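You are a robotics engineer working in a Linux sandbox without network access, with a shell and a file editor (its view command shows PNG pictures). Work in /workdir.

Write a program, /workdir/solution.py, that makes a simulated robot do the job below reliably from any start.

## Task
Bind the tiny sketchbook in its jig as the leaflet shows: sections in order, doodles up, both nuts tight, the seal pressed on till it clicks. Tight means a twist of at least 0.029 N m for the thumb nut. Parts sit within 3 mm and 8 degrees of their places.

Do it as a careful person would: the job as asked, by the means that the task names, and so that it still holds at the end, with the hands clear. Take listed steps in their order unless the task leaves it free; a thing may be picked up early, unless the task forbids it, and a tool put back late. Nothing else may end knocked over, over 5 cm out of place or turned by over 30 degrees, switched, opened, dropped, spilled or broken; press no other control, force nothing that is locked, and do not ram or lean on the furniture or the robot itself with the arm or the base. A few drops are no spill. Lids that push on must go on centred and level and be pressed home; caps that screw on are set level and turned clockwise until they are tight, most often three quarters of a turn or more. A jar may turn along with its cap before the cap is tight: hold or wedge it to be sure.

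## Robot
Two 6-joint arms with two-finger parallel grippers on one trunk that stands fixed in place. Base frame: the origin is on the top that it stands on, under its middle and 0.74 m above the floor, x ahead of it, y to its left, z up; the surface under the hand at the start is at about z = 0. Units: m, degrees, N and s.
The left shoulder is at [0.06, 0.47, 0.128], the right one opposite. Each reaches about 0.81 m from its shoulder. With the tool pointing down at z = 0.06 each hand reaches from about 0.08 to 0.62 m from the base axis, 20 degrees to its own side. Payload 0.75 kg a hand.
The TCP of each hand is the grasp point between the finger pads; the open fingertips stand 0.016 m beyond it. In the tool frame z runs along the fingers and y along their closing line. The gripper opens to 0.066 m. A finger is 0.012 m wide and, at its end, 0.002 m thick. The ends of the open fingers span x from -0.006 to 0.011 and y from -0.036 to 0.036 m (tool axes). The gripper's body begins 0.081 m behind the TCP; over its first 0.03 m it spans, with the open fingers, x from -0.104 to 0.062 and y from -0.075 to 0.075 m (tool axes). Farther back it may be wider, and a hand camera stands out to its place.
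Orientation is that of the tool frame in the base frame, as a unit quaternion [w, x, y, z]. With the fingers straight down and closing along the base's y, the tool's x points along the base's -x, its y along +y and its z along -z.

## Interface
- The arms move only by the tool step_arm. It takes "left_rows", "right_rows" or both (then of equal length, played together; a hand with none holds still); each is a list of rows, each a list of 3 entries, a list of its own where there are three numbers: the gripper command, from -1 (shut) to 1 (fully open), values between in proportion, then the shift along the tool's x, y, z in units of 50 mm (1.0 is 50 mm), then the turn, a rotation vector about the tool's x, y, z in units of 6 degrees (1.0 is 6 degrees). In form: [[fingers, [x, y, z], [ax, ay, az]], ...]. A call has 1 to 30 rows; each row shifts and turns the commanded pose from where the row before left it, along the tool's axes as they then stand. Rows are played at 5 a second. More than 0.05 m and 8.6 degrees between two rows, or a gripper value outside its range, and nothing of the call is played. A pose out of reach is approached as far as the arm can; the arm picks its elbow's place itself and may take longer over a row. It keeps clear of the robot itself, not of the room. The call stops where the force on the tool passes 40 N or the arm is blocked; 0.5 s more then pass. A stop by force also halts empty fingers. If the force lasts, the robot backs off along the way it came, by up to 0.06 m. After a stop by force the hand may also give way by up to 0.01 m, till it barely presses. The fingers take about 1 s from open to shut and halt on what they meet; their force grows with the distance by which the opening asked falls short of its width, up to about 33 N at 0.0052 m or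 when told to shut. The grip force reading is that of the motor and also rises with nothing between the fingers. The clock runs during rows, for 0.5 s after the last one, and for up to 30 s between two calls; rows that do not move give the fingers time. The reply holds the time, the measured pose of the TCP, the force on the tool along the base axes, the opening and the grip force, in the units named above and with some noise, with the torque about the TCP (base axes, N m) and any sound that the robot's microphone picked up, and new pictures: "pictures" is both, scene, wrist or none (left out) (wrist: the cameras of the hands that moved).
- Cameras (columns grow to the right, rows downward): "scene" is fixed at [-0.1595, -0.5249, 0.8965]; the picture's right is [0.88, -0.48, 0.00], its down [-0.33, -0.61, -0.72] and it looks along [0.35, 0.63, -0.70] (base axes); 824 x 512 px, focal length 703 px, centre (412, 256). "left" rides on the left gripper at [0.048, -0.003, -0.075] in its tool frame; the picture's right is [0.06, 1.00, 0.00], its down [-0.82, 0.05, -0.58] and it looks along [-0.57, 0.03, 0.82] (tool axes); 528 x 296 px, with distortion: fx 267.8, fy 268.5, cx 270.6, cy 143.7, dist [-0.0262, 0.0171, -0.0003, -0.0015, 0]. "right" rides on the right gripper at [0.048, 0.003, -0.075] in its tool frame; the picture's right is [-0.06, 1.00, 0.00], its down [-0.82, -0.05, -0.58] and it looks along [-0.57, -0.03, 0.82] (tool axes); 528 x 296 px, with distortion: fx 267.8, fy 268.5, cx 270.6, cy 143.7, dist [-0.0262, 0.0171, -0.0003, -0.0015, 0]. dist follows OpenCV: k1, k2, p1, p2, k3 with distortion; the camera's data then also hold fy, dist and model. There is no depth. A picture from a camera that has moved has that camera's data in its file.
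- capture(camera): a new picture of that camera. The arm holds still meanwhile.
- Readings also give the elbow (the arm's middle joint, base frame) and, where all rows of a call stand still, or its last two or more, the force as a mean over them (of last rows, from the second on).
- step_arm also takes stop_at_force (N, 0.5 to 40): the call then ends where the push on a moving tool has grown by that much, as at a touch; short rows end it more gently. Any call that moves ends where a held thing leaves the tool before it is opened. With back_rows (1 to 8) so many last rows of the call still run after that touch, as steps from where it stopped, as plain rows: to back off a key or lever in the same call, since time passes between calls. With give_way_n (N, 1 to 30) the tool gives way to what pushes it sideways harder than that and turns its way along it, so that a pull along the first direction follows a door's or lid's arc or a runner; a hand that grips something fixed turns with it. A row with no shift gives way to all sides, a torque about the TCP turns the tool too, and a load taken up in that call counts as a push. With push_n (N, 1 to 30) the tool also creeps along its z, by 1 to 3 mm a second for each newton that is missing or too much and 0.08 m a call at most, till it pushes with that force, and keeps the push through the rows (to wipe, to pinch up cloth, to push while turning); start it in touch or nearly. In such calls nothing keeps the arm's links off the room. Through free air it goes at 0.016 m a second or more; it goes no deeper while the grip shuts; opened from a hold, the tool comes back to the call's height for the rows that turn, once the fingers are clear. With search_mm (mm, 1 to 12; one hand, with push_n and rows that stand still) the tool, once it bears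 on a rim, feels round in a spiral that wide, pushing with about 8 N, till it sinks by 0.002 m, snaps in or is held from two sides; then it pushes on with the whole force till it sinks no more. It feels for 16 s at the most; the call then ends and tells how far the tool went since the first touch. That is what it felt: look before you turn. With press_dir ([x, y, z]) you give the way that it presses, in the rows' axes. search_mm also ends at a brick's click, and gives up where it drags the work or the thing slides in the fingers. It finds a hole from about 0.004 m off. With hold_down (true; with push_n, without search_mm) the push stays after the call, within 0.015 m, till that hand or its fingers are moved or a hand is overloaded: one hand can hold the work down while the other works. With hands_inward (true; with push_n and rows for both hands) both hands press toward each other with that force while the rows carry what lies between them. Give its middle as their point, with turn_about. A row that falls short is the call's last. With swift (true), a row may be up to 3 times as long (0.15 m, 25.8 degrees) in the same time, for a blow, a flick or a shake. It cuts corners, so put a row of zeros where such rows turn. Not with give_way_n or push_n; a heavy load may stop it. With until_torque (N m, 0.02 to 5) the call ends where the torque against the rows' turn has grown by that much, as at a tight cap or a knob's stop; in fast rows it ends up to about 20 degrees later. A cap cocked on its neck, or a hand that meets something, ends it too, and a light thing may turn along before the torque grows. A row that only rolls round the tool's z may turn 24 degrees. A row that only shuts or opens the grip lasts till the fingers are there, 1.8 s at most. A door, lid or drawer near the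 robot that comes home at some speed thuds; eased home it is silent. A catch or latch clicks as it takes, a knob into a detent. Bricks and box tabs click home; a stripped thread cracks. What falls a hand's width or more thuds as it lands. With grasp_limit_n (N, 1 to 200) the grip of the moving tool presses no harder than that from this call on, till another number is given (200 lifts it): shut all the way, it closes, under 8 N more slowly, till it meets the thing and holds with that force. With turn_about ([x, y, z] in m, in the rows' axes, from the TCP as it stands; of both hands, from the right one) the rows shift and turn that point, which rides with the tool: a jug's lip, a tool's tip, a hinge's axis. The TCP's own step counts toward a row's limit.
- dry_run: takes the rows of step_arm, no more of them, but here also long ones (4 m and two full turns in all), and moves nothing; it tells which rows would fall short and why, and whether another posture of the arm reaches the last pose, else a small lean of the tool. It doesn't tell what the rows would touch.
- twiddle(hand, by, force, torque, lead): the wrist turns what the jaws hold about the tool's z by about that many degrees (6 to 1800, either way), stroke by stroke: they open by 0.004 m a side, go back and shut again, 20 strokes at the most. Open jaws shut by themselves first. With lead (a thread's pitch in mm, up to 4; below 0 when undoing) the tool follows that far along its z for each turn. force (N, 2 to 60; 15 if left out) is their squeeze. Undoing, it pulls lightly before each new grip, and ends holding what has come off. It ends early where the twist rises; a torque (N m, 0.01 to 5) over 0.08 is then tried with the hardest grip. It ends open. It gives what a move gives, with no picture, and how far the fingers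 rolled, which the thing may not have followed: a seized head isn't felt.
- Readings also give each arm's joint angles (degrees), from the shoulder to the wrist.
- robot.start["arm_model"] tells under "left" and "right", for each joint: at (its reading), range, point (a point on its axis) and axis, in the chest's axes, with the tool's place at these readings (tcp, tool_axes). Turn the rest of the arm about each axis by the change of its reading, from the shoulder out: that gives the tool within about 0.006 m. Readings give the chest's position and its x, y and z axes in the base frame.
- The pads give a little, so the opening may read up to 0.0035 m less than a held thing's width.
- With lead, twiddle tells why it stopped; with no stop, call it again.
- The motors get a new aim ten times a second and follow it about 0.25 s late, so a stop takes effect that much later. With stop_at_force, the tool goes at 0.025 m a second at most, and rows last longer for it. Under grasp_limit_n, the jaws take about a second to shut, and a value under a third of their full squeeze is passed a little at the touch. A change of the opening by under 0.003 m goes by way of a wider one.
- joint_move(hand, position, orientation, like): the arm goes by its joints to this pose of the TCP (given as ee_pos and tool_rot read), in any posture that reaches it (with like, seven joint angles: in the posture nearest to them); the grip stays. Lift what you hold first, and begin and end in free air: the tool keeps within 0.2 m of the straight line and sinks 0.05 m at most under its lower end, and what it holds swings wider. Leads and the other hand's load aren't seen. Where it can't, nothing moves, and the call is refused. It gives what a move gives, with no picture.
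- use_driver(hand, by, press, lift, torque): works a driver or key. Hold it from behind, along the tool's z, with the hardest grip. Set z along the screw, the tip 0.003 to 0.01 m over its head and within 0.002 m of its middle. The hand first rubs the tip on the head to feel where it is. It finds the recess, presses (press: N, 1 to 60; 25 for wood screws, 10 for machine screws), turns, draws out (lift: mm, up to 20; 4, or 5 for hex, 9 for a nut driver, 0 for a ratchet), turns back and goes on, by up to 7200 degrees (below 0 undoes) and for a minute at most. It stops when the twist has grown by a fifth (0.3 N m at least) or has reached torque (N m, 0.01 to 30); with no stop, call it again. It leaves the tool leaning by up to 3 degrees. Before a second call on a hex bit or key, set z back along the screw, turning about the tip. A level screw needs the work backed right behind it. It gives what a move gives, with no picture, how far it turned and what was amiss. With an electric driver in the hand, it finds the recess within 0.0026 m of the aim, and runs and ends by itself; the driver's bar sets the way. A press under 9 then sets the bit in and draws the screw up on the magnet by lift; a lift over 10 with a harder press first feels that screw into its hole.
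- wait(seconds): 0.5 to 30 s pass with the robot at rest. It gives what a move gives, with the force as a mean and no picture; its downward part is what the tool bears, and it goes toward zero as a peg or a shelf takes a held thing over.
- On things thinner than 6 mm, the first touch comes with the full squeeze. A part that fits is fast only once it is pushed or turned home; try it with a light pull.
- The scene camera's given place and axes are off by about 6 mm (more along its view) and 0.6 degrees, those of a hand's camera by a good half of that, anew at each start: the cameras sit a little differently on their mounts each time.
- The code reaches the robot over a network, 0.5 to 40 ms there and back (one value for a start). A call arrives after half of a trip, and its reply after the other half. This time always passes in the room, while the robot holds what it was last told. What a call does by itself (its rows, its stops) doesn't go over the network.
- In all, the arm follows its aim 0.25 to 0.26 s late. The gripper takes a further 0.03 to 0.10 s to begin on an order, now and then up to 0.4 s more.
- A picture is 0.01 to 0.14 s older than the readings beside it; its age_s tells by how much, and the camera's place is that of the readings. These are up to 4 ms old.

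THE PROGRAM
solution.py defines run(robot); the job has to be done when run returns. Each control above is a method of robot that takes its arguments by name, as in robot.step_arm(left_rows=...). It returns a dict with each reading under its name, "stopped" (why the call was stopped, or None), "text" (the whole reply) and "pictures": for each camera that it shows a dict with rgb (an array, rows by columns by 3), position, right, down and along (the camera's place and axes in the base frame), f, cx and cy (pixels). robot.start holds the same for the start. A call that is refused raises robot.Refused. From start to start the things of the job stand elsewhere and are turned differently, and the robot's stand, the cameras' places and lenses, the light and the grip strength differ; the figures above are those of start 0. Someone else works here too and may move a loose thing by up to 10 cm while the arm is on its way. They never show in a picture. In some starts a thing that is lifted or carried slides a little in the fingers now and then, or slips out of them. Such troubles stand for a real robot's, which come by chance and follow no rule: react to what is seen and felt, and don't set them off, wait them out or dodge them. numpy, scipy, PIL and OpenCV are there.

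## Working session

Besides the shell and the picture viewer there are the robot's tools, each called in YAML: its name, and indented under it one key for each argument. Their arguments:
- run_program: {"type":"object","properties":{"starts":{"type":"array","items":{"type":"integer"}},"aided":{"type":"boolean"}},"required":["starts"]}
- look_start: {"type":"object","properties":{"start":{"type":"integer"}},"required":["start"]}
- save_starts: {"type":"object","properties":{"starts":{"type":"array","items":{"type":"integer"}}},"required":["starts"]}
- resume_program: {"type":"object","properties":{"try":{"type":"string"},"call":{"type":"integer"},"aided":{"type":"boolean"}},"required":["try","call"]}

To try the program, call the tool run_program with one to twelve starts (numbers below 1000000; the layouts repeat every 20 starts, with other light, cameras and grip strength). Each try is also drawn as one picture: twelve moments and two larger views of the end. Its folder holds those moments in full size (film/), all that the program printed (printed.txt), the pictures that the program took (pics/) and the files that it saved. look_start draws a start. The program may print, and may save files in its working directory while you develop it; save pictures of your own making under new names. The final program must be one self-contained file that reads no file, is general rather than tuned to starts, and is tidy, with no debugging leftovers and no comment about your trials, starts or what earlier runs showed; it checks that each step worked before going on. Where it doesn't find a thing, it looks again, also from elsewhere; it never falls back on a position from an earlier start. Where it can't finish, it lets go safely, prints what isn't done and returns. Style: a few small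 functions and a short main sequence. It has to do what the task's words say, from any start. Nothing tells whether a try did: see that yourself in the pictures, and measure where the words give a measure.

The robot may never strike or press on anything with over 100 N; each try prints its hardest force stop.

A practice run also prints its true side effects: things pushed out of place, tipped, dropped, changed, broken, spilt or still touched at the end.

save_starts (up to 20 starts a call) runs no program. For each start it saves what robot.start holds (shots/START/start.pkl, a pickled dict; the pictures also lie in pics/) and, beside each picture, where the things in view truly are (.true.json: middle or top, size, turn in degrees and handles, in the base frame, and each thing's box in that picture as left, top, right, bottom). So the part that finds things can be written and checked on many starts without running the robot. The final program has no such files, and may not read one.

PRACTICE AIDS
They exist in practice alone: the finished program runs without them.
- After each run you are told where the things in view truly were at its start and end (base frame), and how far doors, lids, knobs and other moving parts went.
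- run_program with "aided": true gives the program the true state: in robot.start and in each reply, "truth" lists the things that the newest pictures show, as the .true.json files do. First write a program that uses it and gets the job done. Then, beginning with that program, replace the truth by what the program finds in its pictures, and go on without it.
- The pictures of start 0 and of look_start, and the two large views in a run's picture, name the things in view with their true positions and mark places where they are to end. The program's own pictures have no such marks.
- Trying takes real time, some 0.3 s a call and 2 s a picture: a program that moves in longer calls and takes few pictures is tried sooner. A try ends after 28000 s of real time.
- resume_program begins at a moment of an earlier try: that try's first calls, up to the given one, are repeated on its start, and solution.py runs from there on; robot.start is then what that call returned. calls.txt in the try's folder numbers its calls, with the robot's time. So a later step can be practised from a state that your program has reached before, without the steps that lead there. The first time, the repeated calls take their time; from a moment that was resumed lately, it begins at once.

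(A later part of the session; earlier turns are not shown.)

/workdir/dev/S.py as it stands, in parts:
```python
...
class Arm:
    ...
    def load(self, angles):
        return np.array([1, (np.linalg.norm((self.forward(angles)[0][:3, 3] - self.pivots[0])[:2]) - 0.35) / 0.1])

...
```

```bash
cd /workdir/dev; cat src/g_bench.py
```

```text
# ---------------------------------------------------------------- finding and fetching

HANDOVER = np.array([0.14, 0.05, 0])
PEDESTAL = 15 * MM


def survey_pose(x, y):
    """A pose for looking at the table ahead of a place. Near the trunk, the hand leans rather than coming closer."""
    return upright((max(x, 0.16), y, 0.2), np.pi / 2) @ tipped(15 + 250 * max(0, 0.16 - x))


def at_height(T, z):
    return upright((T[0, 3], T[1, 3], z), yaw_of(T))


def lifted(part, T):
    """A part's pose once it is clear of what it lay on."""
    return shift(z=20 * MM + part.depth * np.sin(tilt_of(T))) @ T


def finger_points(span, opening):
    """Points of the room that the fingers sweep through between two widths, in the hand's frame."""
    return np.array([[side * x, y, z] for z in np.arange(0, 41, 5) * MM for side in (1, -1)
                     for x in np.linspace(span / 2 - MM, opening / 2 + 2 * MM + 0.43 * z, 5)
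                     for y in np.linspace(-MM - 0.34 * z, 9 * MM + 0.21 * z, 5)])


def crossing(eyes, points):
    """The point nearest to the rays from these eyes through these points."""
    rays = [(point - eye) / np.linalg.norm(point - eye) for eye, point in zip(eyes, points)]
    across = [np.eye(3) - np.outer(ray, ray) for ray in rays]
    return np.linalg.solve(sum(across), sum(A @ eye for A, eye in zip(across, eyes)))


class Bench:
    """Both arms, the jig with the book in it, and what is known about where the parts lie."""

    def __init__(self, robot):
        self.left, self.right = Arm(robot, "left"), Arm(robot, "right")
        self.jig = self.book = None   # the book's frame is that of the back cover
        self.stud = None              # the tip of the stud on the front cover
        self.stack = []               # the parts that lie on the jig's bed, from the lowest up
        self.areas, self.surveys = [], 0
        self.hint = None              # where the wanted part was last
        self.nuts = 0                 # how many are tight
        self.failed = []              # poses of a hand in which it got nothing

    @property
    def level(self):
        return sum(part.height for part in self.stack)

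    @property
    def seats(self):
        """Where the posts come out of the stack."""
        return [self.book @ shift(x, POST_Y, self.level) for x in (POST_X, -POST_X)]

    def may_take(self, T):
        """What sits on a post stays there. What shows far from the jig, or on the leaflet behind it, is no part."""
        on_post = STRIP in self.stack and any(apart(T, seat) < 12 * MM for seat in self.seats)
        return T[0, 3] < self.jig[0, 3] + 0.2 and apart(T, self.jig) < 0.5 and not on_post

    def over_jig(self, points, margin=0):
        return np.all(np.abs(apply(inverse(self.jig), points)[..., :2]) < np.array([55, 70]) * MM + margin, -1)

    def ground(self, points):
        """The height of the book, the jig or the table under these points."""
        x, y, _ = apply(inverse(self.jig), points).T / MM
        book = JIG_BED + self.level - STRIP.height * (STRIP in self.stack) * (y < 11)
        return np.where((np.abs(x) < 24) & (np.abs(y) < 21), book, JIG_TOP * self.over_jig(points))

    def blocked(self, points):
        """Whether one of these points lies in the jig, its corner guides or the book."""
        x, y, z = apply(inverse(self.jig), points).T / MM
        guides = (np.abs(np.abs(x) - 24) < 7) & (np.abs(np.abs(y) - 21) < 7) & (z < 40.5)
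        book = (np.abs(x) < 24) & (np.abs(y) < 21) & (z < self.ground(points) / MM - 1)
        posts = (np.hypot(np.abs(x) - 16, y - 17) < 4) & (z < 62) & (self.level > 0)
        return np.any(guides | book | posts | self.over_jig(points, 2 * MM) & (z < JIG_TOP / MM - 2.5))

    def route(self, arm, goal):
        """Up, across and down to a pose, no higher than the way needs."""
        height = 0.08
        if self.jig is not None and arm.reaches(goal):
            way = [arm.forward(q)[0][:3, 3] for q in np.linspace(arm.angles + arm.offsets, arm.backward(goal), 16)]
            height = 0.08 if np.any(self.over_jig(way, 25 * MM)) else 0.05
        legs = [shift(z=height - T[2, 3]) @ T for T in (arm.hand, goal) if T[2, 3] < height - 10 * MM]
        return [leg for leg in legs if arm.reaches(leg)] + [goal]

    def make_room(self, arm, goal):
        """Takes the other hand away from where this one is to go."""
        other, side = (self.right, -1) if arm is self.left else (self.left, 1)
        if side * (other.hand[1, 3] - goal[1, 3]) < 0.26 and apart(other.hand, goal) < 0.34:
            y = side * max(side * goal[1, 3] + 0.29, 0.1)
            away = [upright((0.28, y, 0.11), yaw) for yaw in (yaw_of(other.hand), np.pi / 2)]
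            other.move(*self.route(other, away[0] if other.reaches(away[0]) else away[1]))

    def travel(self, arm, goal):
        self.make_room(arm, goal)
        arm.move(*self.route(arm, goal))

    def is_clear(self, arm, goal):
        """Whether a hand can take up a pose, with a little to spare toward its arm's base and the trunk."""
        ways = [(place - apply(goal, (0, 0, 0.1))) * (1, 1, 0) for place in (arm.pivots[0], np.zeros(3))]
        spares = [way * 10 * MM / np.linalg.norm(way)
                  for way, close in zip(ways, (0.21, 0.15)) if np.linalg.norm(way) < close]
        if spares and arm.reaches(goal):
            self.make_room(arm, goal)
        return arm.reaches(goal) and all(arm.gets_to(pose(spare) @ goal) for spare in spares)

    def look_from(self, arm, goal):
        """Takes a picture from a pose, or from higher up where the open fingers have no room."""
        while self.jig is not None and self.blocked(apply(shift(z=-4 * MM) @ goal, finger_points(0, OPEN))):
            goal = shift(z=5 * MM) @ goal
        arm.opening = OPEN
        self.travel(arm, goal)
        arm.resync()
        return arm.look()

    def find_jig(self):
        for y in (0.16, 0.08, 0.24, 0.32, 0.0):
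            jig = sight_jig(self.look_from(self.left, survey_pose(0.22, y)), edges=JIG_PLATE)
            if jig is not None:
                return at_height(jig, 0)
        raise Trouble("the jig is not to be seen")

    def calibrate(self):
        """Looks at the jig from several sides, to learn its place, the arms' errors and the table's colour."""
        jig, sightings = self.find_jig(), []
        eyes = {self.left: apply(jig, [(-0.02, -0.07, 0.18), (-0.09, 0, 0.2), (-0.07, 0.1, 0.17), (0.06, 0.04, 0.21),
                                       (0, 0.075, 0.17)]),
                self.right: [(0.36, -0.1, 0.28), (0.28, -0.06, 0.22), (0.15, 0, 0.24), (0.2, -0.06, 0.31)]}
        for arm in eyes:
            tints = []
            for goal in filter(arm.reaches, [gaze(arm, eye, jig[:3, 3] + (0, 0, JIG_TOP)) for eye in eyes[arm]]):
                view = self.look_from(arm, goal)
                seen = sight_jig(view, jig)
                if seen is not None:
                    sightings.append((arm, arm.angles, inverse(view.camera) @ seen))
                    around = rectangle(0.15, 0.17, 0, 5 * MM)[:, :3]
                    tints.append(view.tints_at(seen, around)[view.seen(view.pixels(apply(seen, around)))])
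            if len(tints) < 2:
                raise Trouble(f"the {arm.side} camera does not find the jig")
            arm.table = np.median(np.vstack(tints), 0)
        self.jig = calibrate(list(eyes), sightings, jig)
        self.book = self.stud = self.jig @ shift(z=JIG_BED)

    def follow_jig(self):
        """Looks whether the jig has been moved, and with it the book."""
        stand = gaze(self.left, apply(self.jig, (0, 0.075, 0.17)), apply(self.jig, (0, 0, JIG_TOP)))
        seen = sight_jig(self.look_from(self.left, stand), self.jig, JIG_RIM)
        moved = (self.find_jig() if seen is None else at_height(seen, 0)) @ inverse(self.jig)
        if np.abs(apply(moved @ self.jig, JIG_RIM[:, :3]) - apply(self.jig, JIG_RIM[:, :3])).max() > 2.5 * MM:
            self.jig, self.book, self.stud = moved @ self.jig, moved @ self.book, moved @ self.stud

    def scan(self, arm, x, y):
        """Takes a picture from high up. Gives the areas in it to be searched: the table, the jig and the stack."""
        view = self.look_from(arm, survey_pose(x, y))
        middle = view.on_plane([view.centre], 0.013)[0]
        on_jig = [(view, apply(self.jig, (0, 0, z)), radius)
                  for z, radius in ((JIG_TOP, 0.09), (JIG_BED + self.level, 0.04))]
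        return [(view, middle, 0.2)] + on_jig * bool(self.over_jig(middle, 0.08))

    def survey(self):
        """Takes new pictures of the whole table, each time from somewhat different places."""
        x, dy = [(0.2, 0), (0.17, 0.065), (0.26, -0.03)][self.surveys % 3]
        self.surveys += 1
        stands = [(self.right, x + 0.03, y) for y in (-0.06, -0.2)] + [(self.left, 0.08, 0.06)]
        stands += [(self.left, x, y) for y in (0.09, 0.23, 0.37, 0.51)]
        self.areas = [area for arm, x, y in stands for area in self.scan(arm, x, y + dy)]

    def look_around(self, T):
        x, y = np.clip(T[:2, 3] - (0.06, 0), (0.08, -0.3), (0.3, 0.55))
        arm, y = (self.left, max(y, 0.05)) if y > 0 else (self.right, min(y, -0.05))
        self.areas[:0] = self.scan(arm, max(x, 0.2) if abs(y) > 0.27 else x, y)

    def places(self, part):
        """Where a part may lie: where it was last, where it shows well, where it shows faintly; then all anew."""
        hint, self.hint = self.hint, None
        if hint is not None:
            yield hint
            self.look_around(hint)
        for attempt in range(3):
            if attempt or not self.areas:
                self.survey()
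            tried, faint = [], []
            is_new = lambda T: self.may_take(T) and all(apart(T, S) > 0.015 for S in tried)
            for area in list(self.areas):
                for T, score in spot(part, *area):
                    if score > 0.7 and is_new(T):
                        tried.append(T)
                        yield T
                    elif score > 0.2:
                        faint.append((T, score))
            for T, _ in sorted(faint, key=lambda fit: -fit[1]):
                if is_new(T) and len(tried) < 3 + attempt:
                    tried.append(T)
                    yield T

    def choose(self, part, T, keep=None):
        """An arm that can take the part, and its grip.

        The arm to keep comes first, else the left one, which does the binding. Grips that failed come last, and
        before them those that lean or give a grazing view.
        """
        def rank(option):
            arm, grip = option
            grasp = T @ grip.pose
            failures = sum(np.all(np.abs(vector(inverse(S) @ grasp)) < spread(6, 6, 10, 20)) for S in self.failed)
            awkward = abs(wrap(yaw_of(grasp) - (0 if arm is self.left else np.pi))) * (not isinstance(part, Page))
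            order = 0 if arm is self.left and grip.final else 1 if arm is self.right else 2
            return failures, grip.lean < -20, arm is not keep, grip.lean != 0, order, grip.final == part.round, awkward

        grips = [grip for grip in part.grips() if not (part.round and grip.final and T[2, 3] > 0)]
        for arm, grip in sorted([(arm, grip) for arm in (self.left, self.right) for grip in grips], key=rank):
            grasp = T @ grip.pose
            if (tilt_of(grasp) < 40 * DEG and not self.blocked(apply(grasp, finger_points(grip.span, grip.opening)))
                    and arm.reaches(lifted(part, T) @ grip.pose)
                    and self.is_clear(arm, grasp) and self.is_clear(arm, grasp @ shift(y=3 * MM, z=40 * MM))):
                return arm, grip
        return None, None

    @contextmanager
    def trying(self, grasp, T):
        """Keeps in mind where the part is and which grasp failed, should there be trouble."""
        try:
            yield
        except Trouble:
            self.failed.append(grasp)
            self.hint = T
            raise

    def sight(self, arm, part, T, stand):
        """Looks from close by for a part that should be about there. Gives its pose, or None."""
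        lowest, highest = (JIG_TOP, 0.06) if self.over_jig(T[:3, 3]) else (0, PEDESTAL)
        middle, eyes, tops = np.r_[T[:2, 3], np.clip(T[2, 3], lowest, highest)], [], []
        for aside in (20 * MM, -10 * MM) if part.round else (0,):
            beside = stand @ shift(x=aside)
            view = self.look_from(arm, beside if aside and self.is_clear(arm, beside) else stand)
            fits = spot(part, view, middle, 0.02 if eyes else 0.05, None if part.round else T)
            fits = [T for T, score in fits if score > part.least_score and self.may_take(T)]
            if not fits:
                return None
            middle = fits[0][:3, 3]
            eyes.append(view.camera[:3, 3])
            tops.append(apply(fits[0], (0, 0, part.height)))
        if part.round:
            top = crossing(eyes, tops)
            around = np.median(view.tints_at(fits[0], circle(0, 0, 0, 14 * MM, 16)[:, :3]), 0)
            least = self.ground(top) + part.height
            if top[2] < least + 3.5 * MM or np.hypot(*around[:2]) < 0.1:
                top = np.r_[view.on_plane(view.pixels(top), least)[0, :2], least]
            return shift(*(top - (0, 0, part.height)))
        return fits[0]

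    def locate(self, part):
        """Brings an open hand over the part. Gives the arm, its grip and the part's pose."""
        for T in self.places(part):
            arm, grip = self.choose(part, T)
            for attempt, allowed in enumerate(np.outer((1, 1, 2, 2), spread(10, 15, 12, 15))):
                if arm is None:
                    break
                aim, looker = T @ grip.pose, arm
                with self.trying(aim, T):
                    T = self.sight(arm, part, T, aim @ shift(y=3 * MM, z=35 * MM))
                arm, grip = (None, None) if T is None else self.choose(part, T, looker if attempt else None)
                if arm is looker and np.all(np.abs(vector(inverse(aim) @ T @ grip.pose)) < allowed):
                    return arm, grip, T
        raise Lost(f"the {part.name} is not to be found")

    def pick(self, arm, part, grip, T):
        """Takes the part at this pose. How high a round part sits in the fingers is felt from the table."""
        grasp = T @ grip.pose
        arm.fingers(grip.opening)
        if apart(arm.hand, grasp) > 0.06:
            self.travel(arm, grasp @ shift(z=35 * MM))
        if part.round and grip.final:
            arm.move(grasp @ shift(z=20 * MM), at_height(grasp, -3 * MM), speed=0.2, learn=False)
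            grasp = shift(z=arm.hand[2, 3]) @ grasp
            arm.move(grasp, speed=0.2, learn=False)
        else:
            arm.lower(grasp)
        if grip.span < 20 * MM:
            arm.settle(grasp, within=0.7 * MM)
        arm.fingers(0, grasp_limit_n=10)
        if abs(arm.width - grip.span + 0.5 * MM) > 2.5 * MM:
            raise Trouble("the fingers closed on something else or on nothing")
        arm.held, arm.span = shift(0, *(inverse(arm.hand) @ grasp)[1:3, 3]) @ inverse(grip.pose), arm.width
        if part.round and not grip.lean:
            arm.held = pose(arm.held[:3, 3])
        for view, _, _ in self.areas:
            view.hide(view.pixels(apply(T, circle(0, 0, part.height / 2, max(part.depth / 2, 10 * MM), 8)[:, :3])))

    def let_go(self, arm, rise=25 * MM):
        arm.release(min(OPEN, arm.width + 12 * MM))
        arm.move(shift(z=rise) @ arm.hand, speed=0.4, learn=False)

    def relay(self, arm):
        """Sets the held part down on the table, where the left arm can take it the way it needs to."""
        goals = [upright(HANDOVER, yaw * DEG) @ inverse(arm.held) for yaw in (0, 45, -45, 90, -90, 135, -135, 180)]
        goal = next((T for T in goals if arm.reaches(shift(z=50 * MM) @ T) and self.is_clear(arm, T)), goals[0])
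        self.travel(arm, shift(z=25 * MM) @ goal)
        arm.move(shift(z=max(0, -0.5 * MM - goal[2, 3])) @ goal, speed=0.25, learn=False)
        self.hint = at_height(arm.hand @ arm.held, 0)
        self.let_go(arm)

    def fetch(self, part):
        """Gets the part into the left hand."""
        for _ in range(4):
            arm, grip, T = self.locate(part)
            with self.trying(T @ grip.pose, T):
                self.pick(arm, part, grip, T)
            arm.move(lifted(part, T) @ grip.pose, speed=0.4, learn=False)
            if arm is self.left and grip.final:
                return
            self.relay(arm)
        raise Trouble(f"the {part.name} could not be taken the right way")

    def unload(self, arm):
        """Sets down what a hand holds and lifts it clear. Tells whether the part had slipped out."""
        if arm.held is not None:
            arm.play([arm.aim] * 5)
            if abs(arm.width - arm.span) > 1.5 * MM:
                arm.held = None
                return True
            arm.move(shift(z=12 * MM) @ arm.hand, speed=0.2, learn=False)
            self.relay(arm)
        elif arm.hand[2, 3] < 0.07:
            self.let_go(arm)
        return False

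    def recover(self):
        """Empties the hands after a step that failed, and looks where a part that slipped out has got to."""
        for arm in (self.left, self.right):
            if self.unload(arm):
                self.look_around(arm.hand)

    def withdraw(self):
        for arm in (self.left, self.right):
            try:
                self.unload(arm)
                goals = [at_height(arm.hand, z) for z in (0.1, 0.14) if z > arm.hand[2, 3]]
                for goal in filter(arm.reaches, goals):
                    arm.move(goal, speed=0.5)
            except (Trouble, arm.robot.Refused) as trouble:
                print(f"While clearing away: {trouble}")
```

```bash
cd /workdir/dev; cat src/h_job.py
```

```text
# ---------------------------------------------------------------- binding

FREE_RUN = 1900 * DEG  # a nut turns at least this far down its post before it meets the strip
FREE_TWIST = 0.07      # N m that the joints' friction may feign; this is well over what makes a nut tight
SLIP_TWIST = 0.15      # N m under which a nut slips in the fingers
NUT_HELD = 9.7 * MM, 14 * MM


def measure(bench, part):
    """Looks how the part sits in the left hand."""
    arm = bench.left
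    view, T = arm.look(), arm.hand @ arm.held
    if part.round:
        T, score = best_fit(view, part, T @ np.array(part.variants), spread(3, 0.1, 0.1, 0.01) * [0.1, 1, 1, 1, 1, 1])
    else:
        T, score = best_fit(view, part, [T @ tipped(x) for x in (0, 8, 16, -8)], spread(3, 1.5, 4, 3))
    if score < (0.2 if part.round else 0.35):
        raise Trouble(f"the {part.name} has shifted in the fingers")
    arm.held = inverse(arm.hand) @ T


def enter(bench, part, goal, depth):
    """Lines the held part up just over a pose, then dips it with the shoulder, which moves it least aside."""
    arm = bench.left
    bench.travel(arm, shift(z=10 * MM) @ goal @ inverse(arm.held))
    measure(bench, part)
    angles = arm.backward(goal @ inverse(arm.held))
    up = np.eye(6)[1] / arm.forward(angles)[1][2, 1]
    over = arm.forward(angles + 2.5 * MM * up)[0]
    arm.move(over, speed=0.2)
    arm.settle(over, apply(arm.held, (0, part.hole_y, 0)))
    arm.move(arm.forward(arm.angles + arm.offsets - (2.5 * MM + depth) * up)[0], speed=0.06, learn=False)


def inspect(bench):
    """Looks at the book from over the posts."""
    return bench.look_from(bench.left, bench.book @ shift(y=6 * MM, z=POST_TOP + 10 * MM))


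def verify(bench, view, part, goal, allowed):
    """Makes sure that a part lies where it should. Gives its pose."""
    leans = [tipped(x, y) for x, y in ((0, 0), (5, 0), (-5, 0), (0, 5), (0, -5))]
    T, score = best_fit(view, part, goal @ np.array(leans), spread(3, 1.5, 3, 3))
    if score < 0.4 or np.any(np.abs(vector(inverse(goal) @ T)) > allowed):
        bench.hint = T
        raise Trouble(f"the {part.name} does not lie in its place")
    return T


def find_stud(bench, view):
    """Takes note of where the tip of the front cover's stud is."""
    tip = bench.book @ shift(0, STUD_Y, bench.level - STRIP.height - FRONT.height + STUD_TOP)
    rim, doubt = circle(0, 0, 0, 1.3 * MM, 16), spread(2, 0.01, 0.01, 0.01)
    fits = [view.fit(rim, tip @ shift(x * MM, y * MM), doubt, (3, 2, 1.5), view.tints[..., 2])
            for x in (-1, 0, 1) for y in (-1.5, 0, 1.5)]
    bench.stud = max(fits + [(tip, 0.2)], key=lambda fit: fit[1])[0]


def follow_posts(bench, view, nuts=0):
    """Takes note of where the posts stand. They hardly show against the strip, but that fits them closely."""
    if STRIP in bench.stack:
        for nut in bench.seats[:nuts]:
            view.hide(view.pixels(apply(nut, np.vstack([circle(0, 0, z, 7 * MM, 12)[:, :3] for z in (0, 12 * MM)]))))
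        strip = bench.book @ shift(0, POST_Y, bench.level - STRIP.height)
        starts = [strip @ shift(y=y * MM) for y in (0, -2, 2)]
        T, score = best_fit(view, STRIP, starts, spread(2, 0.1, 0.1, 2))
        if score > 0.4:
            bench.book = at_height(T @ shift(y=-POST_Y), JIG_BED)
        find_stud(bench, view)
    else:
        T, score = view.fit(BACK.marks(view.eye(bench.book)), bench.book, spread(2, 0.1, 0.1, 2), (3, 2, 1.5))
        if score > 0.7:
            bench.book = bench.book @ nudge(0.5 * vector(inverse(bench.book) @ T))


def lay_cover(bench, part):
    """Lays the back cover between the jig's guides, spine first."""
    bed = bench.jig @ shift(y=0.5 * MM, z=JIG_BED)
    enter(bench, part, bed @ shift(z=5 * MM) @ tipped(-3), 5 * MM)
    bench.let_go(bench.left, 22 * MM)
    view = inspect(bench)
    T = verify(bench, view, part, bed, spread(2, 2.5, 3, 2.5))
    bench.book = best_fit(view, part, [at_height(T, JIG_BED)], spread(2, 0.1, 0.1, 2))[0]
    bench.stack.append(part)
    follow_posts(bench, view)


def thread(bench, part):
    """Puts a part over both posts and lays it on the stack."""
    arm, on = bench.left, bench.book @ shift(y=POST_Y - part.hole_y)
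    if arm.held[0, 0] < 0:
        on = on @ upright((0, 0, 0), np.pi)
    for _ in range(3):
        enter(bench, part, on @ shift(z=POST_TOP), 6 * MM)
        measure(bench, part)
        if apply(inverse(bench.book) @ arm.hand @ arm.held, (0, part.hole_y, 0))[2] < POST_TOP - 2 * MM:
            break
    else:
        raise Trouble(f"the {part.name} misses the posts")
    arm.move(on @ shift(z=bench.level + max(0, arm.held[2, 3]) + 0.7 * MM) @ inverse(arm.held), speed=0.1, learn=False)
    bench.let_go(arm, POST_TOP - bench.level)
    view = inspect(bench)
    verify(bench, view, part, on @ shift(z=bench.level), spread(2.5, 3.5, 6, 5))
    bench.stack.append(part)
    follow_posts(bench, view)


def dip(bench, part, tip, depth):
    """Lowers a round part over the tip of a pin. Where it only bears on the tip, it is tried a little aside."""
    arm = bench.left
    arm.clicked = False
    for x, y in ((0, 0), (0, 0.9), (0, -0.9), (0.9, 0), (-0.9, 0)):
        enter(bench, part, tip @ shift(x * MM, y * MM), depth)
        if arm.clicked or (inverse(tip) @ arm.hand @ arm.held)[2, 3] < -1.5 * MM:
            return
    raise Trouble(f"the {part.name} does not go on")


def take_nut(arm, seat):
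    """Opens, rolls back as far as the wrist goes and takes the nut anew, with the hand's axis on the post."""
    stand = lambda z=0: upright(apply(seat, (0, 0, (3.2 + z) * MM)), yaw_of(arm.hand))
    arm.release(20 * MM)
    if apart(arm.hand, seat) > 2 * MM:
        arm.move(shift(z=12 * MM) @ arm.hand, stand(12), speed=0.2, learn=False)
    height = arm.hand[2, 3] - seat[2, 3]
    if apart(arm.hand, seat) > 2 * MM or not 2 * MM < height < 8 * MM or tilt_of(arm.hand) > 1.5 * DEG:
        arm.move(stand(2.5), speed=0.2, learn=False)
    arm.resync()
    arm.roll(arm.roll_left() - 2 * ROLL, 23 * DEG, arm.slack(arm.angles))
    arm.settle(stand(), within=0.5 * MM)
    if apart(arm.hand, seat) < 2 * MM:
        arm.fingers(0, grasp_limit_n=28)


def has_nut(arm, seat):
    return NUT_HELD[0] < arm.width < NUT_HELD[1] and apart(arm.hand, seat) < 3 * MM


def find_seat(bench):
    """Looks anew where the post stands on which a nut has been started."""
    with suppress(Trouble):
        bench.let_go(bench.left)
        bench.follow_jig()
        follow_posts(bench, inspect(bench), bench.nuts + 1)
    return bench.seats[bench.nuts]


def tighten(bench, seat):
    """Runs the nut down stroke by stroke, then turns in short steps till the twist beyond friction has added up."""
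    arm, turned, excess = bench.left, 0, 0
    for _ in range(18):
        with suppress(Trouble):
            take_nut(arm, seat)
        if not turned and 1.5 * MM < arm.width < 4.5 * MM:
            break
        if arm.width < NUT_HELD[0]:
            seat = find_seat(bench)
        hold, path = arm.leaning(), []
        while has_nut(arm, seat) and arm.roll_left() > 20 * DEG:
            step = (110 if turned < FREE_RUN else 20) * DEG
            slipped = arm.roll(step, 16 * DEG, hold) or not has_nut(arm, seat)
            if turned > FREE_RUN:
                excess = max(0, excess + (SLIP_TWIST if slipped else arm.twist) - FREE_TWIST)
            if excess > SLIP_TWIST:
                return
            if slipped:
                break
            turned, hold, path = turned + step, arm.aim, path + [arm.hand[:2, 3]]
        if len(path) > 2 and turned < FREE_RUN:
            seat = upright((*np.mean(path, 0), seat[2, 3]))
    raise Lost("a nut does not get tight") if turned else Trouble("the nut has come off its post")


def screw(bench, part):
    """Starts a nut on a free post and turns it tight."""
    arm, seat = bench.left, bench.seats[bench.nuts]
    dip(bench, part, at_height(seat, JIG_BED + POST_TOP), 4.5 * MM)
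    arm.roll(min(arm.roll_left(), 180 * DEG), 15 * DEG, arm.leaning())
    tighten(bench, seat)
    bench.nuts += 1
    with suppress(Trouble):
        bench.let_go(arm, 15 * MM)
        follow_posts(bench, inspect(bench), bench.nuts)


def press(bench, part):
    """Sets the seal on the stud and presses it till it clicks."""
    arm = bench.left
    dip(bench, part, bench.stud, 3.5 * MM)
    arm.fingers(0, grasp_limit_n=25)
    for force in (3, 6, 12):
        arm.push(force)
        if arm.clicked:
            break
    else:
        raise Trouble("the seal does not click")
    bench.let_go(arm, 20 * MM)
    verify(bench, inspect(bench), part, bench.stud @ shift(z=FRONT.height - STUD_TOP), spread(2, 3, 10, 180))


def install(bench, part, put):
    """Fetches a part and puts it in, and tries again if that fails."""
    for attempt in range(8):
        try:
            if attempt:
                bench.recover()
            if attempt > 1:
                bench.follow_jig()
            bench.fetch(part)
            return put(bench, part)
        except (Trouble, bench.left.robot.Refused) as trouble:
            print(f"{part.name}: {trouble}")
    raise Lost(f"the {part.name} could not be put in")


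def run(robot):
    bench = Bench(robot)
    steps = [(BACK, lay_cover), *[(page, thread) for page in PAGES], (FRONT, thread), (STRIP, thread),
             (NUT, screw), (NUT, screw), (SEAL, press)]
    try:
        bench.calibrate()
        while steps:
            install(bench, *steps[0])
            steps.pop(0)
    except (Trouble, Lost, robot.Refused) as reason:
        print(f"Stopped, since {reason}. Not bound in: {', '.join(part.name for part, _ in steps)}.")
    bench.withdraw()
```

```bash
cd /workdir/dev; cat j1.py; echo ------; cat sh.py; echo ------; cat mk.py; echo -----; cat dbg.py; echo -----; ls ../runs/031* | head -20; ls ../shots | head -30; nproc
```

```text
from dv import *
L=views(pickle.load(open('/workdir/tmp/jigs.pkl','rb')))
for l in L:
    v=l['v']; R=[]
    for E in (JIG_RIM,JIG_PLATE):
        T0,s0=v.fit(E,l['jig'],spread(10,1,0.5,4),(4,3,2,1.5))
        fits=[v.fit(E,l['jig']@shift(x*MM,y*MM),spread(10,10,3,4),(8,6,4,3,2,1.5)) for x in range(-27,28,9) for y in range(-27,28,9)]
        T,s=max(fits,key=lambda f:f[1]); R.append(f"stay {np.round((inverse(l['jig'])@T0)[:2,3]/MM,1)} {s0:.2f} best {np.round((inverse(l['jig'])@T)[:3,3]/MM,1)} {s:.2f}")
    print(l['run'][:3],l['run'][9:],l['i'],' | '.join(R))
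------
from dv import *
import sys
ALL={p.name:p for p in PAGES+[BACK,FRONT,STRIP,NUT,SEAL]}
def runlog(run): return views(pickle.load(open(f'/workdir/runs/{run}/log.pkl','rb')))
def show(run,idx,box=(264,110,105),size=420,cols=4,gamma=0.7,fits=True):
    L=runlog(run); ims=[]
    for i in idx:
        l=L[i]; it=[overlay(l['v'],ALL[n],T) for n,T,sc in l['fits']] if fits else []
        im=draw(l['v'],it,4,box,gamma); ims.append(label(cv2.resize(im,(size,size*im.shape[0]//im.shape[1]),interpolation=cv2.INTER_AREA),f"#{i} {l['tag'][:16]} {l['part'][:6]} "+' '.join(f'{f[2]:.2f}' for f in l['fits'])))
    return ims
if __name__=='__main__':
    kw=eval('dict('+(sys.argv[3] if len(sys.argv)>3 else '')+')'); tile(show(sys.argv[1],eval(sys.argv[2]),**kw),kw.get('cols',4))
------
# mk.py RUN STATE script  -> builds a resume program
import sys,base64,subprocess
run,st,x=sys.argv[1:4]
open('/workdir/dev/_st.py','w').write("import base64\nSTATE=pickle.loads(base64.b64decode(%r))\n"%base64.b64encode(open(f'/workdir/runs/{run}/{st}.pkl','rb').read()).decode())
subprocess.run(['python','build.py','dbg.py','_st.py',x],cwd='/workdir/dev')
-----

import pickle,time
np.set_printoptions(precision=3,suppress=True,linewidth=170)
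LOG=[]; TXT=open('log.txt','w'); TAG=['']
def fmt(T):
    if T is None: return 'None'
    x=vector(T); return f'{np.round(x[:3]*1e3,1)} {np.round(x[3:]/DEG,1)}'
def say(*a): print(*a,file=TXT,flush=True)
def save(): pickle.dump(LOG,open('log.pkl','wb'))
def _wrap(cls,name,after):
    f=getattr(cls,name) if cls else globals()[name]
    def g(*a,**k):
        r=f(*a,**k); after(r,*a,**k); return r
    setattr(cls,name,g) if cls else globals().__setitem__(name,g)
def _look(v,arm):
    import inspect
    st=inspect.stack(0); tag='/'.join(s.function for s in st[2:7] if s.function not in('g','<listcomp>','look_from'))
    part=next((s.frame.f_locals['part'].name for s in st[2:9] if isinstance(s.frame.f_locals.get('part'),Part)),'')
    v.n=len(LOG); say(f'#{v.n} look {arm.side} {tag} {part} t={arm.reply["time"]:.0f}')
    LOG.append(dict(tag=tag,part=part,side=arm.side,pic=arm.reply['pictures'][arm.side],camera=v.camera,free=np.packbits(v.free>0),white=arm.table,hand=arm.hand,angles=arm.angles,width=arm.width,truth=arm.reply.get('truth'),time=arm.reply['time'],fits=[]))
_wrap(Arm,'look',_look)
CALLS=[0]
_read=Arm.read
def _r(arm,reply):
    _read(arm,reply)
    if reply is not arm.robot.start:
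        CALLS[0]+=1
        if reply['stopped'] or any('out of reach' in k for k in reply): say('  STOP',arm.side,reply['stopped'],fmt(arm.hand),[(k,reply[k]) for k in reply if 'out of' in k])
        if 'heard' in reply: say('  SOUND',reply['heard'])
Arm.read=_r
_init=Trouble.__init__
Trouble.__init__=lambda s,*a:(say('TROUBLE',*a),_init(s,*a))[1]
_wrap(Arm,'move',lambda r,arm,*g,**k: say(f'  c{CALLS[0]} move {arm.side[0]} to {fmt(g[-1])} err {fmt(inverse(g[-1])@arm.hand)} F {np.array(arm.reply[arm.side+"_wrist_force"])} w {arm.width*1e3:.1f}'))
_wrap(Arm,'settle',lambda r,arm,g,*a,**k: say(f'  c{CALLS[0]} settle err {fmt(inverse(g)@arm.hand)}'))
_wrap(None,'follow_posts',lambda r,b,*a: say('  book',fmt(b.book)))
_wrap(None,'find_stud',lambda r,b,*a: say('  stud',fmt(inverse(b.book)@b.stud)))
_wrap(None,'enter',lambda r,b,part,goal,d: say('  DIP',part.name,fmt(inverse(goal)@b.left.hand@b.left.held),'held',fmt(b.left.held)))
_wrap(Arm,'fingers',lambda r,arm,o,**k: say(f'  c{CALLS[0]} fingers {o*1e3:.0f} -> {arm.width*1e3:.1f} grip {arm.reply[arm.side+"_grip_force"]} z {arm.hand[2,3]*1e3:.1f}'))
def _note(v,part,T,sc,kind):
    if hasattr(v,'n'):
        LOG[v.n]['fits'].append((part.name,T,sc))
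        if 'scan' not in LOG[v.n]['tag']: say(f'  {kind} {part.name} {fmt(T)} score {sc:.2f}')
_wrap(None,'spot',lambda r,part,v,*a: r and _note(v,part,*r[0],'spot'))
def _bf(r,v,part,*a):
    import inspect
    if inspect.stack(0)[2].function!='spot': _note(v,part,*r,'fit')
_wrap(None,'best_fit',_bf)
_wrap(Bench,'pick',lambda r,b,arm,*a: say('  held',fmt(arm.held)))
_wrap(None,'measure',lambda r,b,*a,**k: say('  in hand',fmt(b.left.held)))
_wrap(Bench,'sight',lambda r,b,arm,part,*a: part.round and say('  sighted',fmt(r)))
go=run
def run(robot):
    try: go(robot)
    except Exception as e:
        import traceback; say(traceback.format_exc()); print('END',repr(e))
    finally: save()
def dump(name,b,**kw):
    A=lambda x:{a:v for a,v in x.__dict__.items() if a not in('robot','reply','play')}
    pickle.dump(dict(left=A(b.left),right=A(b.right),bench={k:v for k,v in b.__dict__.items() if k not in('left','right','areas','stack')},stack=len(b.stack),calls=CALLS[0],time=max(b.left.reply['time'],b.right.reply['time']),**kw),open(name+'.pkl','wb')); say('STATE',name,max(b.left.reply['time'],b.right.reply['time']))
def restore(robot,S):
    b=Bench.__new__(Bench); b.left,b.right=Arm.__new__(Arm),Arm.__new__(Arm)
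    for a,k in((b.left,'left'),(b.right,'right')): a.clicked=False; a.__dict__.update(S[k]); a.robot=robot; a.read(robot.start)
    b.__dict__.update({k:v for k,v in S['bench'].items() if k!='level'}); b.stack=([BACK]+PAGES+[FRONT,STRIP])[:S.get('stack',10)]; b.areas=[]; return b
SET=[]
_settle=Arm.settle
def _s(self,goal,point=(0,0,0),*a,**k):
    p=self.play; rec=[]
    def play(c,**kw):
        b=self.angles; r=p(c,**kw); rec.append(np.r_[c[1]-self.slack(b),c[0]-self.slack(b),self.angles-b,self.sag.ravel()]/DEG); return r
    self.play=play
    try: return _settle(self,goal,point,*a,**k)
    finally: del self.play; SET.append(np.array(rec)); pickle.dump(SET,open('settle.pkl','wb'))
Arm.settle=_s

def tell(r,arm=None):
    t=[l for l in r['text'].split('\n') if not l.startswith(('right_','chest','left_elbow','left_joint','left_tool','left_ee'))]
    say('   REPLY',' | '.join(t), fmt(arm.hand) if arm else '')
def truth(L,name='nut'):
    return [(np.round(np.array(t['centre'])*1e3).astype(int).tolist(),int(t['yaw']),t['tilt'],t['foot_top_z'][0]) for t in L.reply.get('truth',[]) if name in t['name'] and (t['centre'][2]>0.035 or name=='jig')]
def _roll(r,L,angle,*a,**k):
    if angle<0: return
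    say(f"  r {L.roll_left()/DEG:.0f} Mz {L.reply['left_wrist_torque'][2]} lag {(L.angles-L.aim)[5]/DEG:.2f} w {L.width*1e3:.1f} {fmt(L.hand)}",'STOPPED'*bool(r))
_wrap(Arm,'roll',_roll)
_wrap(None,'tighten',lambda r,L,seat: say('  TIGHT',fmt(seat)))
_wrap(None,'take_nut',lambda r,L,seat: say('  took',fmt(inverse(seat)@L.hand),'seat',fmt(seat)))
_wrap(Arm,'push',lambda r,L,f,**k: say('  PUSH',f,L.clicked,fmt(L.hand)))
_wrap(Bench,'calibrate',lambda r,b: say('jig',fmt(b.jig),b.left.offsets/DEG,b.right.offsets/DEG))
_wrap(Bench,'follow_jig',lambda r,b: say('jig now',fmt(b.jig)))
_wrap(None,'install',lambda r,b,part,put: dump(part.name.split()[0]+(str(b.nuts) if part is NUT else ''),b))
-----
../runs/031_start84:
back.pkl
blue.pkl
calls.txt
film
film.png
front.pkl
green.pkl
grey.pkl
log.pkl
log.txt
orange.pkl
pics
pink.pkl
printed.txt
seal.pkl
settle.pkl
solution.py
spine.pkl
thumb1.pkl
0
1
10
11
12
13
14
15
16
17
18
19
2
3
4
5
6
7
8
9
2
```

```bash
cd /workdir; python - <<'E'
import json,glob
for s in range(20):
    fs=sorted(glob.glob(f'shots/{s}/pics/*scene.true.json'))
    if not fs: print(s,'none'); continue
    d=json.load(open(fs[0]))
    if s==0: print(json.dumps(d)[:1500])
    break
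E
```

```text
{"time_s": 0.0, "things": [{"name": "back cover", "centre": [0.174, 0.239, 0.013], "size": [0.044, 0.05, 0.026], "yaw": -176.0, "tilt": 0, "foot_top_z": [0.0, 0.026], "box": [360, 277, 395, 310]}, {"name": "page section", "centre": [0.355, 0.429, 0.016], "size": [0.041, 0.045, 0.002], "yaw": -86.0, "tilt": 0, "foot_top_z": [0.015, 0.017], "box": [402, 189, 432, 207]}, {"name": "page section", "centre": [0.247, -0.146, 0.016], "size": [0.041, 0.045, 0.002], "yaw": -95.0, "tilt": 0, "foot_top_z": [0.015, 0.017], "box": [522, 431, 564, 465]}, {"name": "page section", "centre": [0.266, 0.501, 0.016], "size": [0.041, 0.045, 0.002], "yaw": -86.0, "tilt": 0, "foot_top_z": [0.015, 0.017], "box": [346, 182, 375, 201]}, {"name": "page section", "centre": [0.253, -0.068, 0.016], "size": [0.041, 0.045, 0.002], "yaw": -95.0, "tilt": 0, "foot_top_z": [0.015, 0.017], "box": [496, 390, 535, 421]}, {"name": "page section", "centre": [0.361, 0.351, 0.016], "size": [0.041, 0.045, 0.002], "yaw": -86.0, "tilt": 0, "foot_top_z": [0.015, 0.017], "box": [424, 210, 454, 230]}, {"name": "page section", "centre": [0.277, 0.345, 0.016], "size": [0.041, 0.045, 0.002], "yaw": -86.0, "tilt": 0, "foot_top_z": [0.015, 0.017], "box": [386, 225, 417, 246]}, {"name": "page section", "centre": [0.259, 0.01, 0.016], "size": [0.041, 0.045, 0.002], "yaw": -95.0, "tilt": 0, "foot_top_z": [0.015, 0.017], "box": [472, 352, 509, 381]}, {"name": "front cover", "centre": [0.343, 0.003, 0.018], "size": [0.044, 0.05, 0.006
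```

```bash
cd /workdir; python - <<'E'
import json,glob,numpy as np
for s in range(20):
    d=json.load(open(sorted(glob.glob(f'shots/{s}/pics/*scene.true.json'))[0]))
    T=d['things']
    if s==0: print([(t['name'],t['centre'],t['size'],t['yaw']) for t in T])
    out=[]
    for H in ((0.14,0.05),(0.16,0.07),(0.16,0.08)):
        ds=[]
        for t in T:
            a=np.radians(t['yaw']); R=np.array([[np.cos(a),np.sin(a)],[-np.sin(a),np.cos(a)]])
            p=np.abs(R@(np.array(H)-t['centre'][:2]))-np.array(t['size'][:2])/2
            ds.append((round(1e3*np.linalg.norm(np.maximum(p,0))),t['name'][:8]))
        out.append(sorted(ds)[:2])
    j=[t for t in T if 'jig' in t['name']][0]
    far=max(np.linalg.norm(np.subtract(t['centre'][:2],j['centre'][:2])) for t in T if any(k in t['name'] for k in('page','cover','nut','seal','strip')))
    print(s,j['centre'][:2],j['yaw'],round(far,3),out)
E
```

```text
Traceback (most recent call last):
  File "<stdin>", line 5, in <module>
KeyError: 'size'
```

```bash
cd /workdir; grep -n "TROUBLE\|move r to\|jig" runs/031_start92/log.txt | awk -F'err' '{print $1}' | grep -n "TROUBLE\|jig\|-3[0-9][0-9]\." | head -40; echo; cat runs/031_start90/printed.txt; grep -n "TROUBLE\|STOP" runs/031_start90/log.txt | head -30
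```

```text
2:3:#0 look left find_jig/calibrate/run  t=10
8:26:jig [310.4 100.3   0. ] [ 0.   0.  -0.6] [ 0.002 -0.477  0.431  0.607 -0.84   1.356] [-1.489 -0.285  0.268  2.967  1.366  0.108]
19:132:TROUBLE a move of the left arm ended early (stopped in row 13 (left hand): the held thing left the tool; the commanded pose is now the measured one)
27:224:TROUBLE a move of the left arm ended early (stopped in row 11 (left hand): the held thing left the tool; the commanded pose is now the measured one)
28:240:TROUBLE a move of the left arm ended early (stopped in row 15 (left hand): the held thing left the tool; the commanded pose is now the measured one)
29:244:#40 look left follow_jig/install yellow section t=486
30:245:jig now [309.8  93.9   0. ] [ 0.   0.  -0.6]
31:303:TROUBLE the green section does not lie in its place
32:364:  c308 move r to [ 280. -375.  110.] [ 0.   0.  44.9] 
33:395:TROUBLE the grey section does not lie in its place
48:516:TROUBLE a move of the left arm ended early (stopped in row 9 (left hand): the held thing left the tool; the commanded pose is now the measured one)
57:591:  c516 move r to [ 298.4 -386.    48.5] [  -0.1   -0.1 -121. ] 
58:612:  c529 move r to [ 298.2 -386.3   74.1] [   0.1   -0.3 -121. ] 
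59:613:  c530 move r to [ 297.  -386.9  100. ] [  -0.    -0.  -121.2] 
60:614:  c531 move r to [ 297.  -386.9  140. ] [  -0.    -0.  -121.2] 

pink section: the fingers closed on something else or on nothing
pink section: the fingers closed on something else or on nothing
pink section: the fingers closed on something else or on nothing
pink section: the fingers closed on something else or on nothing
pink section: a move of the left arm ended early (stopped in row 5 (left hand): the held thing left the tool; the commanded pose is now the measured one)
pink section: the fingers closed on something else or on nothing
pink section: the fingers closed on something else or on nothing
Stopped, since the pink section is not to be found. Not bound in: pink section, blue section, yellow section, green section, orange section, grey section, front cover, spine strip, thumb nut, thumb nut, seal.
155:TROUBLE the fingers closed on something else or on nothing
237:TROUBLE the fingers closed on something else or on nothing
271:TROUBLE the fingers closed on something else or on nothing
292:TROUBLE the fingers closed on something else or on nothing
320:  STOP left stopped in row 5 (left hand): the held thing left the tool; the commanded pose is now the measured one [ 66.5 -30.2  48.7] [23.6 23.7 88.6] []
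321:TROUBLE a move of the left arm ended early (stopped in row 5 (left hand): the held thing left the tool; the commanded pose is now the measured one)
384:TROUBLE the fingers closed on something else or on nothing
418:TROUBLE the fingers closed on something else or on nothing
```

View /workdir/start0/pics/000_scene.png

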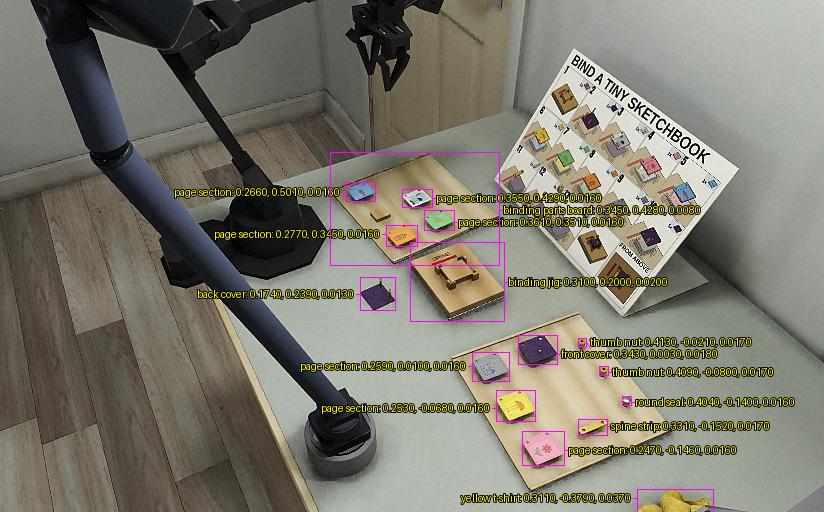

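```bash
cd /workdir; python - <<'E'
import json,glob,numpy as np
for s in range(20):
    d=json.load(open(sorted(glob.glob(f'shots/{s}/pics/*scene.true.json'))[0]))
    T=[t for t in d['things'] if 'size' in t]
    if s==0: print([(t['name'],t['centre'],t['size'],t['yaw']) for t in T if 'page' not in t['name']], [t for t in d['things'] if 'size' not in t])
    out=[]
    for H in ((0.14,0.05),(0.16,0.06),(0.16,0.08)):
        ds=[]
        for t in T:
            a=np.radians(t['yaw']); R=np.array([[np.cos(a),np.sin(a)],[-np.sin(a),np.cos(a)]])
            p=np.abs(R@(np.array(H)-t['centre'][:2]))-np.array(t['size'][:2])/2
            ds.append((round(1e3*np.linalg.norm(np.maximum(p,0))),t['name'][8:11]))
        out.append(sorted(ds)[:2])
    j=[t for t in T if 'jig' in t['name']][0]
    far=max(np.linalg.norm(np.subtract(t['centre'][:2],j['centre'][:2])) for t in T if any(k in t['name'] for k in('page','cover','nut','seal','strip')))
    other=[(t['name'][:12],round(np.linalg.norm(np.subtract(t['centre'][:2],j['centre'][:2])),2)) for t in T if not any(k in t['name'] for k in('page','cover','nut','seal','strip','jig','board'))]
    print(s,j['centre'][:2],j['yaw'],round(far,3),out,other)
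E
sed -n 575,612p runs/031_start92/log.txt | cut -c1-170
```

```text
[('back cover', [0.174, 0.239, 0.013], [0.044, 0.05, 0.026], -176.0), ('front cover', [0.343, 0.003, 0.018], [0.044, 0.05, 0.006], -95.0), ('spine strip', [0.331, -0.152, 0.017], [0.01, 0.046, 0.003], -95.0), ('thumb nut', [0.413, -0.021, 0.017], [0.012, 0.012, 0.009], -95.0), ('thumb nut', [0.409, -0.08, 0.017], [0.012, 0.012, 0.009], -95.0), ('round seal', [0.404, -0.14, 0.016], [0.012, 0.012, 0.008], -95.0), ('binding parts board', [0.345, 0.428, 0.008], [0.25, 0.24, 0.015], -86.0), ('binding jig', [0.31, 0.2, 0.02], [0.14, 0.11, 0.04], -90.0)] [{'name': 'yellow t-shirt', 'centre': [0.311, -0.379, 0.037], 'corners': [[0.204, -0.332, 0.012], [0.24, -0.419, 0.034], [0.389, -0.464, 0.002], [0.398, -0.31, 0.012]], 'top_z': 0.114, 'own_corners': [[0.23, -0.334, 0.002], [0.398, -0.31, 0.012], [0.376, -0.364, 0.001], [0.276, -0.38, 0.001]], 'lies_open': 0.19, 'neck': [0.398, -0.439, 0.006], 'box': [637, 489, 713, 512]}]
0 [0.31, 0.2] -90.0 0.353 [[(100, 'tio'), (133, 'tio')], [(83, 'tio'), (118, 'jig')], [(92, 'tio'), (107, 'jig')]] []
1 [0.31, 0.15] -90.0 0.36 [[(119, 'jig'), (142, 'tio')], [(97, 'jig'), (132, 'tio')], [(95, 'jig'), (147, 'tio')]] []
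2 [0.31, 0.15] -90.0 0.359 [[(94, 'par'), (119, 'jig')], [(76, 'par'), (97, 'jig')], [(84, 'par'), (95, 'jig')]] []
3 [0.31, 0.15] -90.0 0.339 [[(113, 'tio'), (119, 'jig')], [(97, 'jig'), (99, 'tio')], [(95, 'jig'), (111, 'tio')]] []
4 [0.31, 0.15] -90.0 0.357 [[(119, 'jig'), (141, 'tio')], [(97, 'jig'), (129, 'tio')], [(95, 'jig'), (142, 'tio')]] []
5 [0.31, 0.2] -90.0 0.384 [[(109, 'tio'), (140, 'jig')], [(103, 'tio'), (118, 'jig')], [(107, 'jig'), (119, 'tio')]] []
6 [0.31, 0.15] -90.0 0.349 [[(59, 'er'), (117, 'par')], [(47, 'er'), (97, 'jig')], [(27, 'er'), (95, 'jig')]] []
7 [0.31, 0.2] -90.0 0.344 [[(90, 'tio'), (133, 'tio')], [(73, 'tio'), (118, 'jig')], [(83, 'tio'), (107, 'jig')]] []
8 [0.31, 0.15] -90.0 0.353 [[(119, 'jig'), (130, 'tio')], [(97, 'jig'), (116, 'tio')], [(95, 'jig'), (128, 'tio')]] []
9 [0.26, 0.2] -90.0 0.367 [[(83, 'tio'), (103, 'jig')], [(69, 'tio'), (83, 'jig')], [(67, 'jig'), (81, 'tio')]] []
10 [0.31, 0.15] -90.0 0.375 [[(119, 'jig'), (126, 'par')], [(97, 'jig'), (108, 'par')], [(95, 'jig'), (114, 'par')]] []
11 [0.31, 0.1] -90.0 0.354 [[(115, 'jig'), (142, 'par')], [(95, 'jig'), (133, 'par')], [(95, 'jig'), (148, 'par')]] []
12 [0.31, 0.1] -90.0 0.347 [[(107, 'par'), (115, 'jig')], [(95, 'jig'), (106, 'par')], [(95, 'jig'), (125, 'par')]] []
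13 [0.31, 0.1] -90.0 0.332 [[(88, 'er'), (98, 'par')], [(69, 'er'), (91, 'par')], [(53, 'er'), (95, 'jig')]] [('binding leaf', np.float64(0.29))]
14 [0.31, 0.15] -90.0 0.349 [[(118, 'tio'), (119, 'jig')], [(97, 'jig'), (103, 'tio')], [(95, 'jig'), (112, 'tio')]] []
15 [0.31, 0.15] -90.0 0.36 [[(103, 'tio'), (119, 'jig')], [(92, 'tio'), (97, 'jig')], [(95, 'jig'), (106, 'tio')]] []
16 [0.31, 0.15] -90.0 0.347 [[(119, 'jig'), (120, 'tio')], [(97, 'jig'), (103, 'tio')], [(95, 'jig'), (111, 'tio')]] []
17 [0.31, 0.1] -90.0 0.356 [[(115, 'jig'), (140, 'par')], [(95, 'jig'), (138, 'par')], [(95, 'jig'), (156, 'par')]] []
18 [0.26, 0.2] -90.0 0.386 [[(52, 'par'), (85, 'tio')], [(55, 'par'), (83, 'jig')], [(67, 'jig'), (75, 'par')]] [('binding leaf', np.float64(0.31))]
19 [0.31, 0.15] -90.0 0.338 [[(108, 'tio'), (119, 'jig')], [(93, 'tio'), (97, 'jig')], [(95, 'jig'), (104, 'tio')]] []
  c496 move l to [260.  60. 200.] [11.8 11.8 89.4] err [-0.2 -1.1 -1.4] [0.  0.1 0. ] F [ 3.4 -4.5  0.3] w 66.0
#87 look left scan/survey/places/locate spine strip t=1082
  c499 move l to [260. 200. 200.] [11.8 11.8 89.4] err [ 1.4 -0.   0. ] [-0.1  0.3  0.1] F [-0.5 -0.2 -2.5] w 66.0
#88 look left scan/survey/places/locate spine strip t=1086
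  c502 move l to [260. 340. 200.] [11.8 11.8 89.4] err [-0.   0.4  1.1] [-0.2  0.3 -0. ] F [-0.8 -0.7 -0.2] w 66.0
#89 look left scan/survey/places/locate spine strip t=1089
  c505 move l to [260. 480. 200.] [11.8 11.8 89.4] err [0.9 0.5 0.2] [-0.2 -0.1  0. ] F [-3.1 -0.1 -0.9] w 66.0
#90 look left scan/survey/places/locate spine strip t=1093
  c509 move l to [278.9 338.6  46.6] [ -0.   -0.  -84.4] err [-0.8 -0.5 -1.5] [-0.2  0.3 -0.1] F [-0.7 -0.6 -3.6] w 66.0
#91 look left sight/locate/fetch spine strip t=1122
  fit spine strip [276.  296.5  16.2] [ -0.    0.1 122.6] score 0.23
  fit spine strip [264.6 316.7  12.6] [-0.1  0.1 71.4] score 0.37
  fit spine strip [271.3 323.9  10.6] [-0.  -0.1 18.9] score 0.35
  spot spine strip [264.6 316.7  12.6] [-0.1  0.1 71.4] score 0.37
  c512 move l to [370.  263.2  45.8] [-0.   0.1  5.5] err [0.3 0.2 0.7] [0.2 0.2 0.1] F [-4.2  3.8 -2.2] w 66.0
#92 look left sight/locate/fetch spine strip t=1129
  c516 move r to [ 298.4 -386.    48.5] [  -0.1   -0.1 -121. ] err [-0.1 -0.1  0.8] [0.2 0.2 0. ] F [-1.2  1.3  1.3] w 65.8
#93 look right sight/locate/fetch spine strip t=1140
  fit spine strip [ 287.2 -431.7   15.3] [ 0.   0.  35.6] score 0.43
  fit spine strip [ 271.  -426.7   10.4] [ 0.1 -0.  90.1] score 0.39
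  fit spine strip [ 282.1 -419.3   12.5] [ -0.1  -0.1 119.6] score 0.33
  fit spine strip [ 289.8 -417.4   10.8] [-0.1  0.  90. ] score 0.33
  fit spine strip [ 301.2 -419.9   14.1] [-0.1  0.  54.4] score 0.28
  fit spine strip [ 277.4 -407.2   13.4] [-0.1 -0.1 88.3] score 0.30
  fit spine strip [ 269.6 -406.2   15.4] [  0.   -0.2 120.2] score 0.50
  fit spine strip [ 292.4 -411.3   20.5] [-0.   0.1 38. ] score 0.33
  spot spine strip [ 269.6 -406.2   15.4] [  0.   -0.2 120.2] score 0.50
  c519 move l to [357.9 288.5  46.7] [ 0.   0.  69.4] err [ 0.2 -0.8  0.3] [ 0.  0. -0.] F [ 3.6 -3.  -1.7] w 66.0
#94 look left sight/locate/fetch spine strip t=1145
  fit spine strip [338.6 266.4  11.7] [  0.2   0.1 175.2] score 0.24
  fit spine strip [342.4 254.8  10.9] [-0.  -0.1 36.5] score 0.25
  spot spine strip [342.4 254.8  10.9] [-0.  -0.1 36.5] score 0.25
  c523 fingers 66 -> 66.0 grip 0.1 z 47.2
  c524 move l to [358.9 288.9  72.2] [ 0.  -0.1 69.5] err [-1.  -0.6 -0.1] [-0.   0.1 -0. ] F [ 0.   0.2 -1.5] w 66.0
  c525 move l to [359.2 287.7 100. ] [ 0.   0.  69.5] err [-0.2  0.6 -0. ] [ 0.   0.  -0.1] F [-3.   2.2 -2.2] w 66.0
  c526 move l to [359.2 287.7 140. ] [ 0.   0.  69.5] err [-0.3 -0.2  0.4] [-0.  -0.1 -0.1] F [ 0.6 -0.9 -0.9] w 66.0
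  c528 fingers 66 -> 65.8 grip 0.0 z 49.1
  c529 move r to [ 298.2 -386.3   74.1] [   0.1   -0.3 -121. ] err [ 1.2 -0.7 -0.3] [ 0.  -0.1 -0.2] F [2.8 0.3 0.5] w 65.8
```

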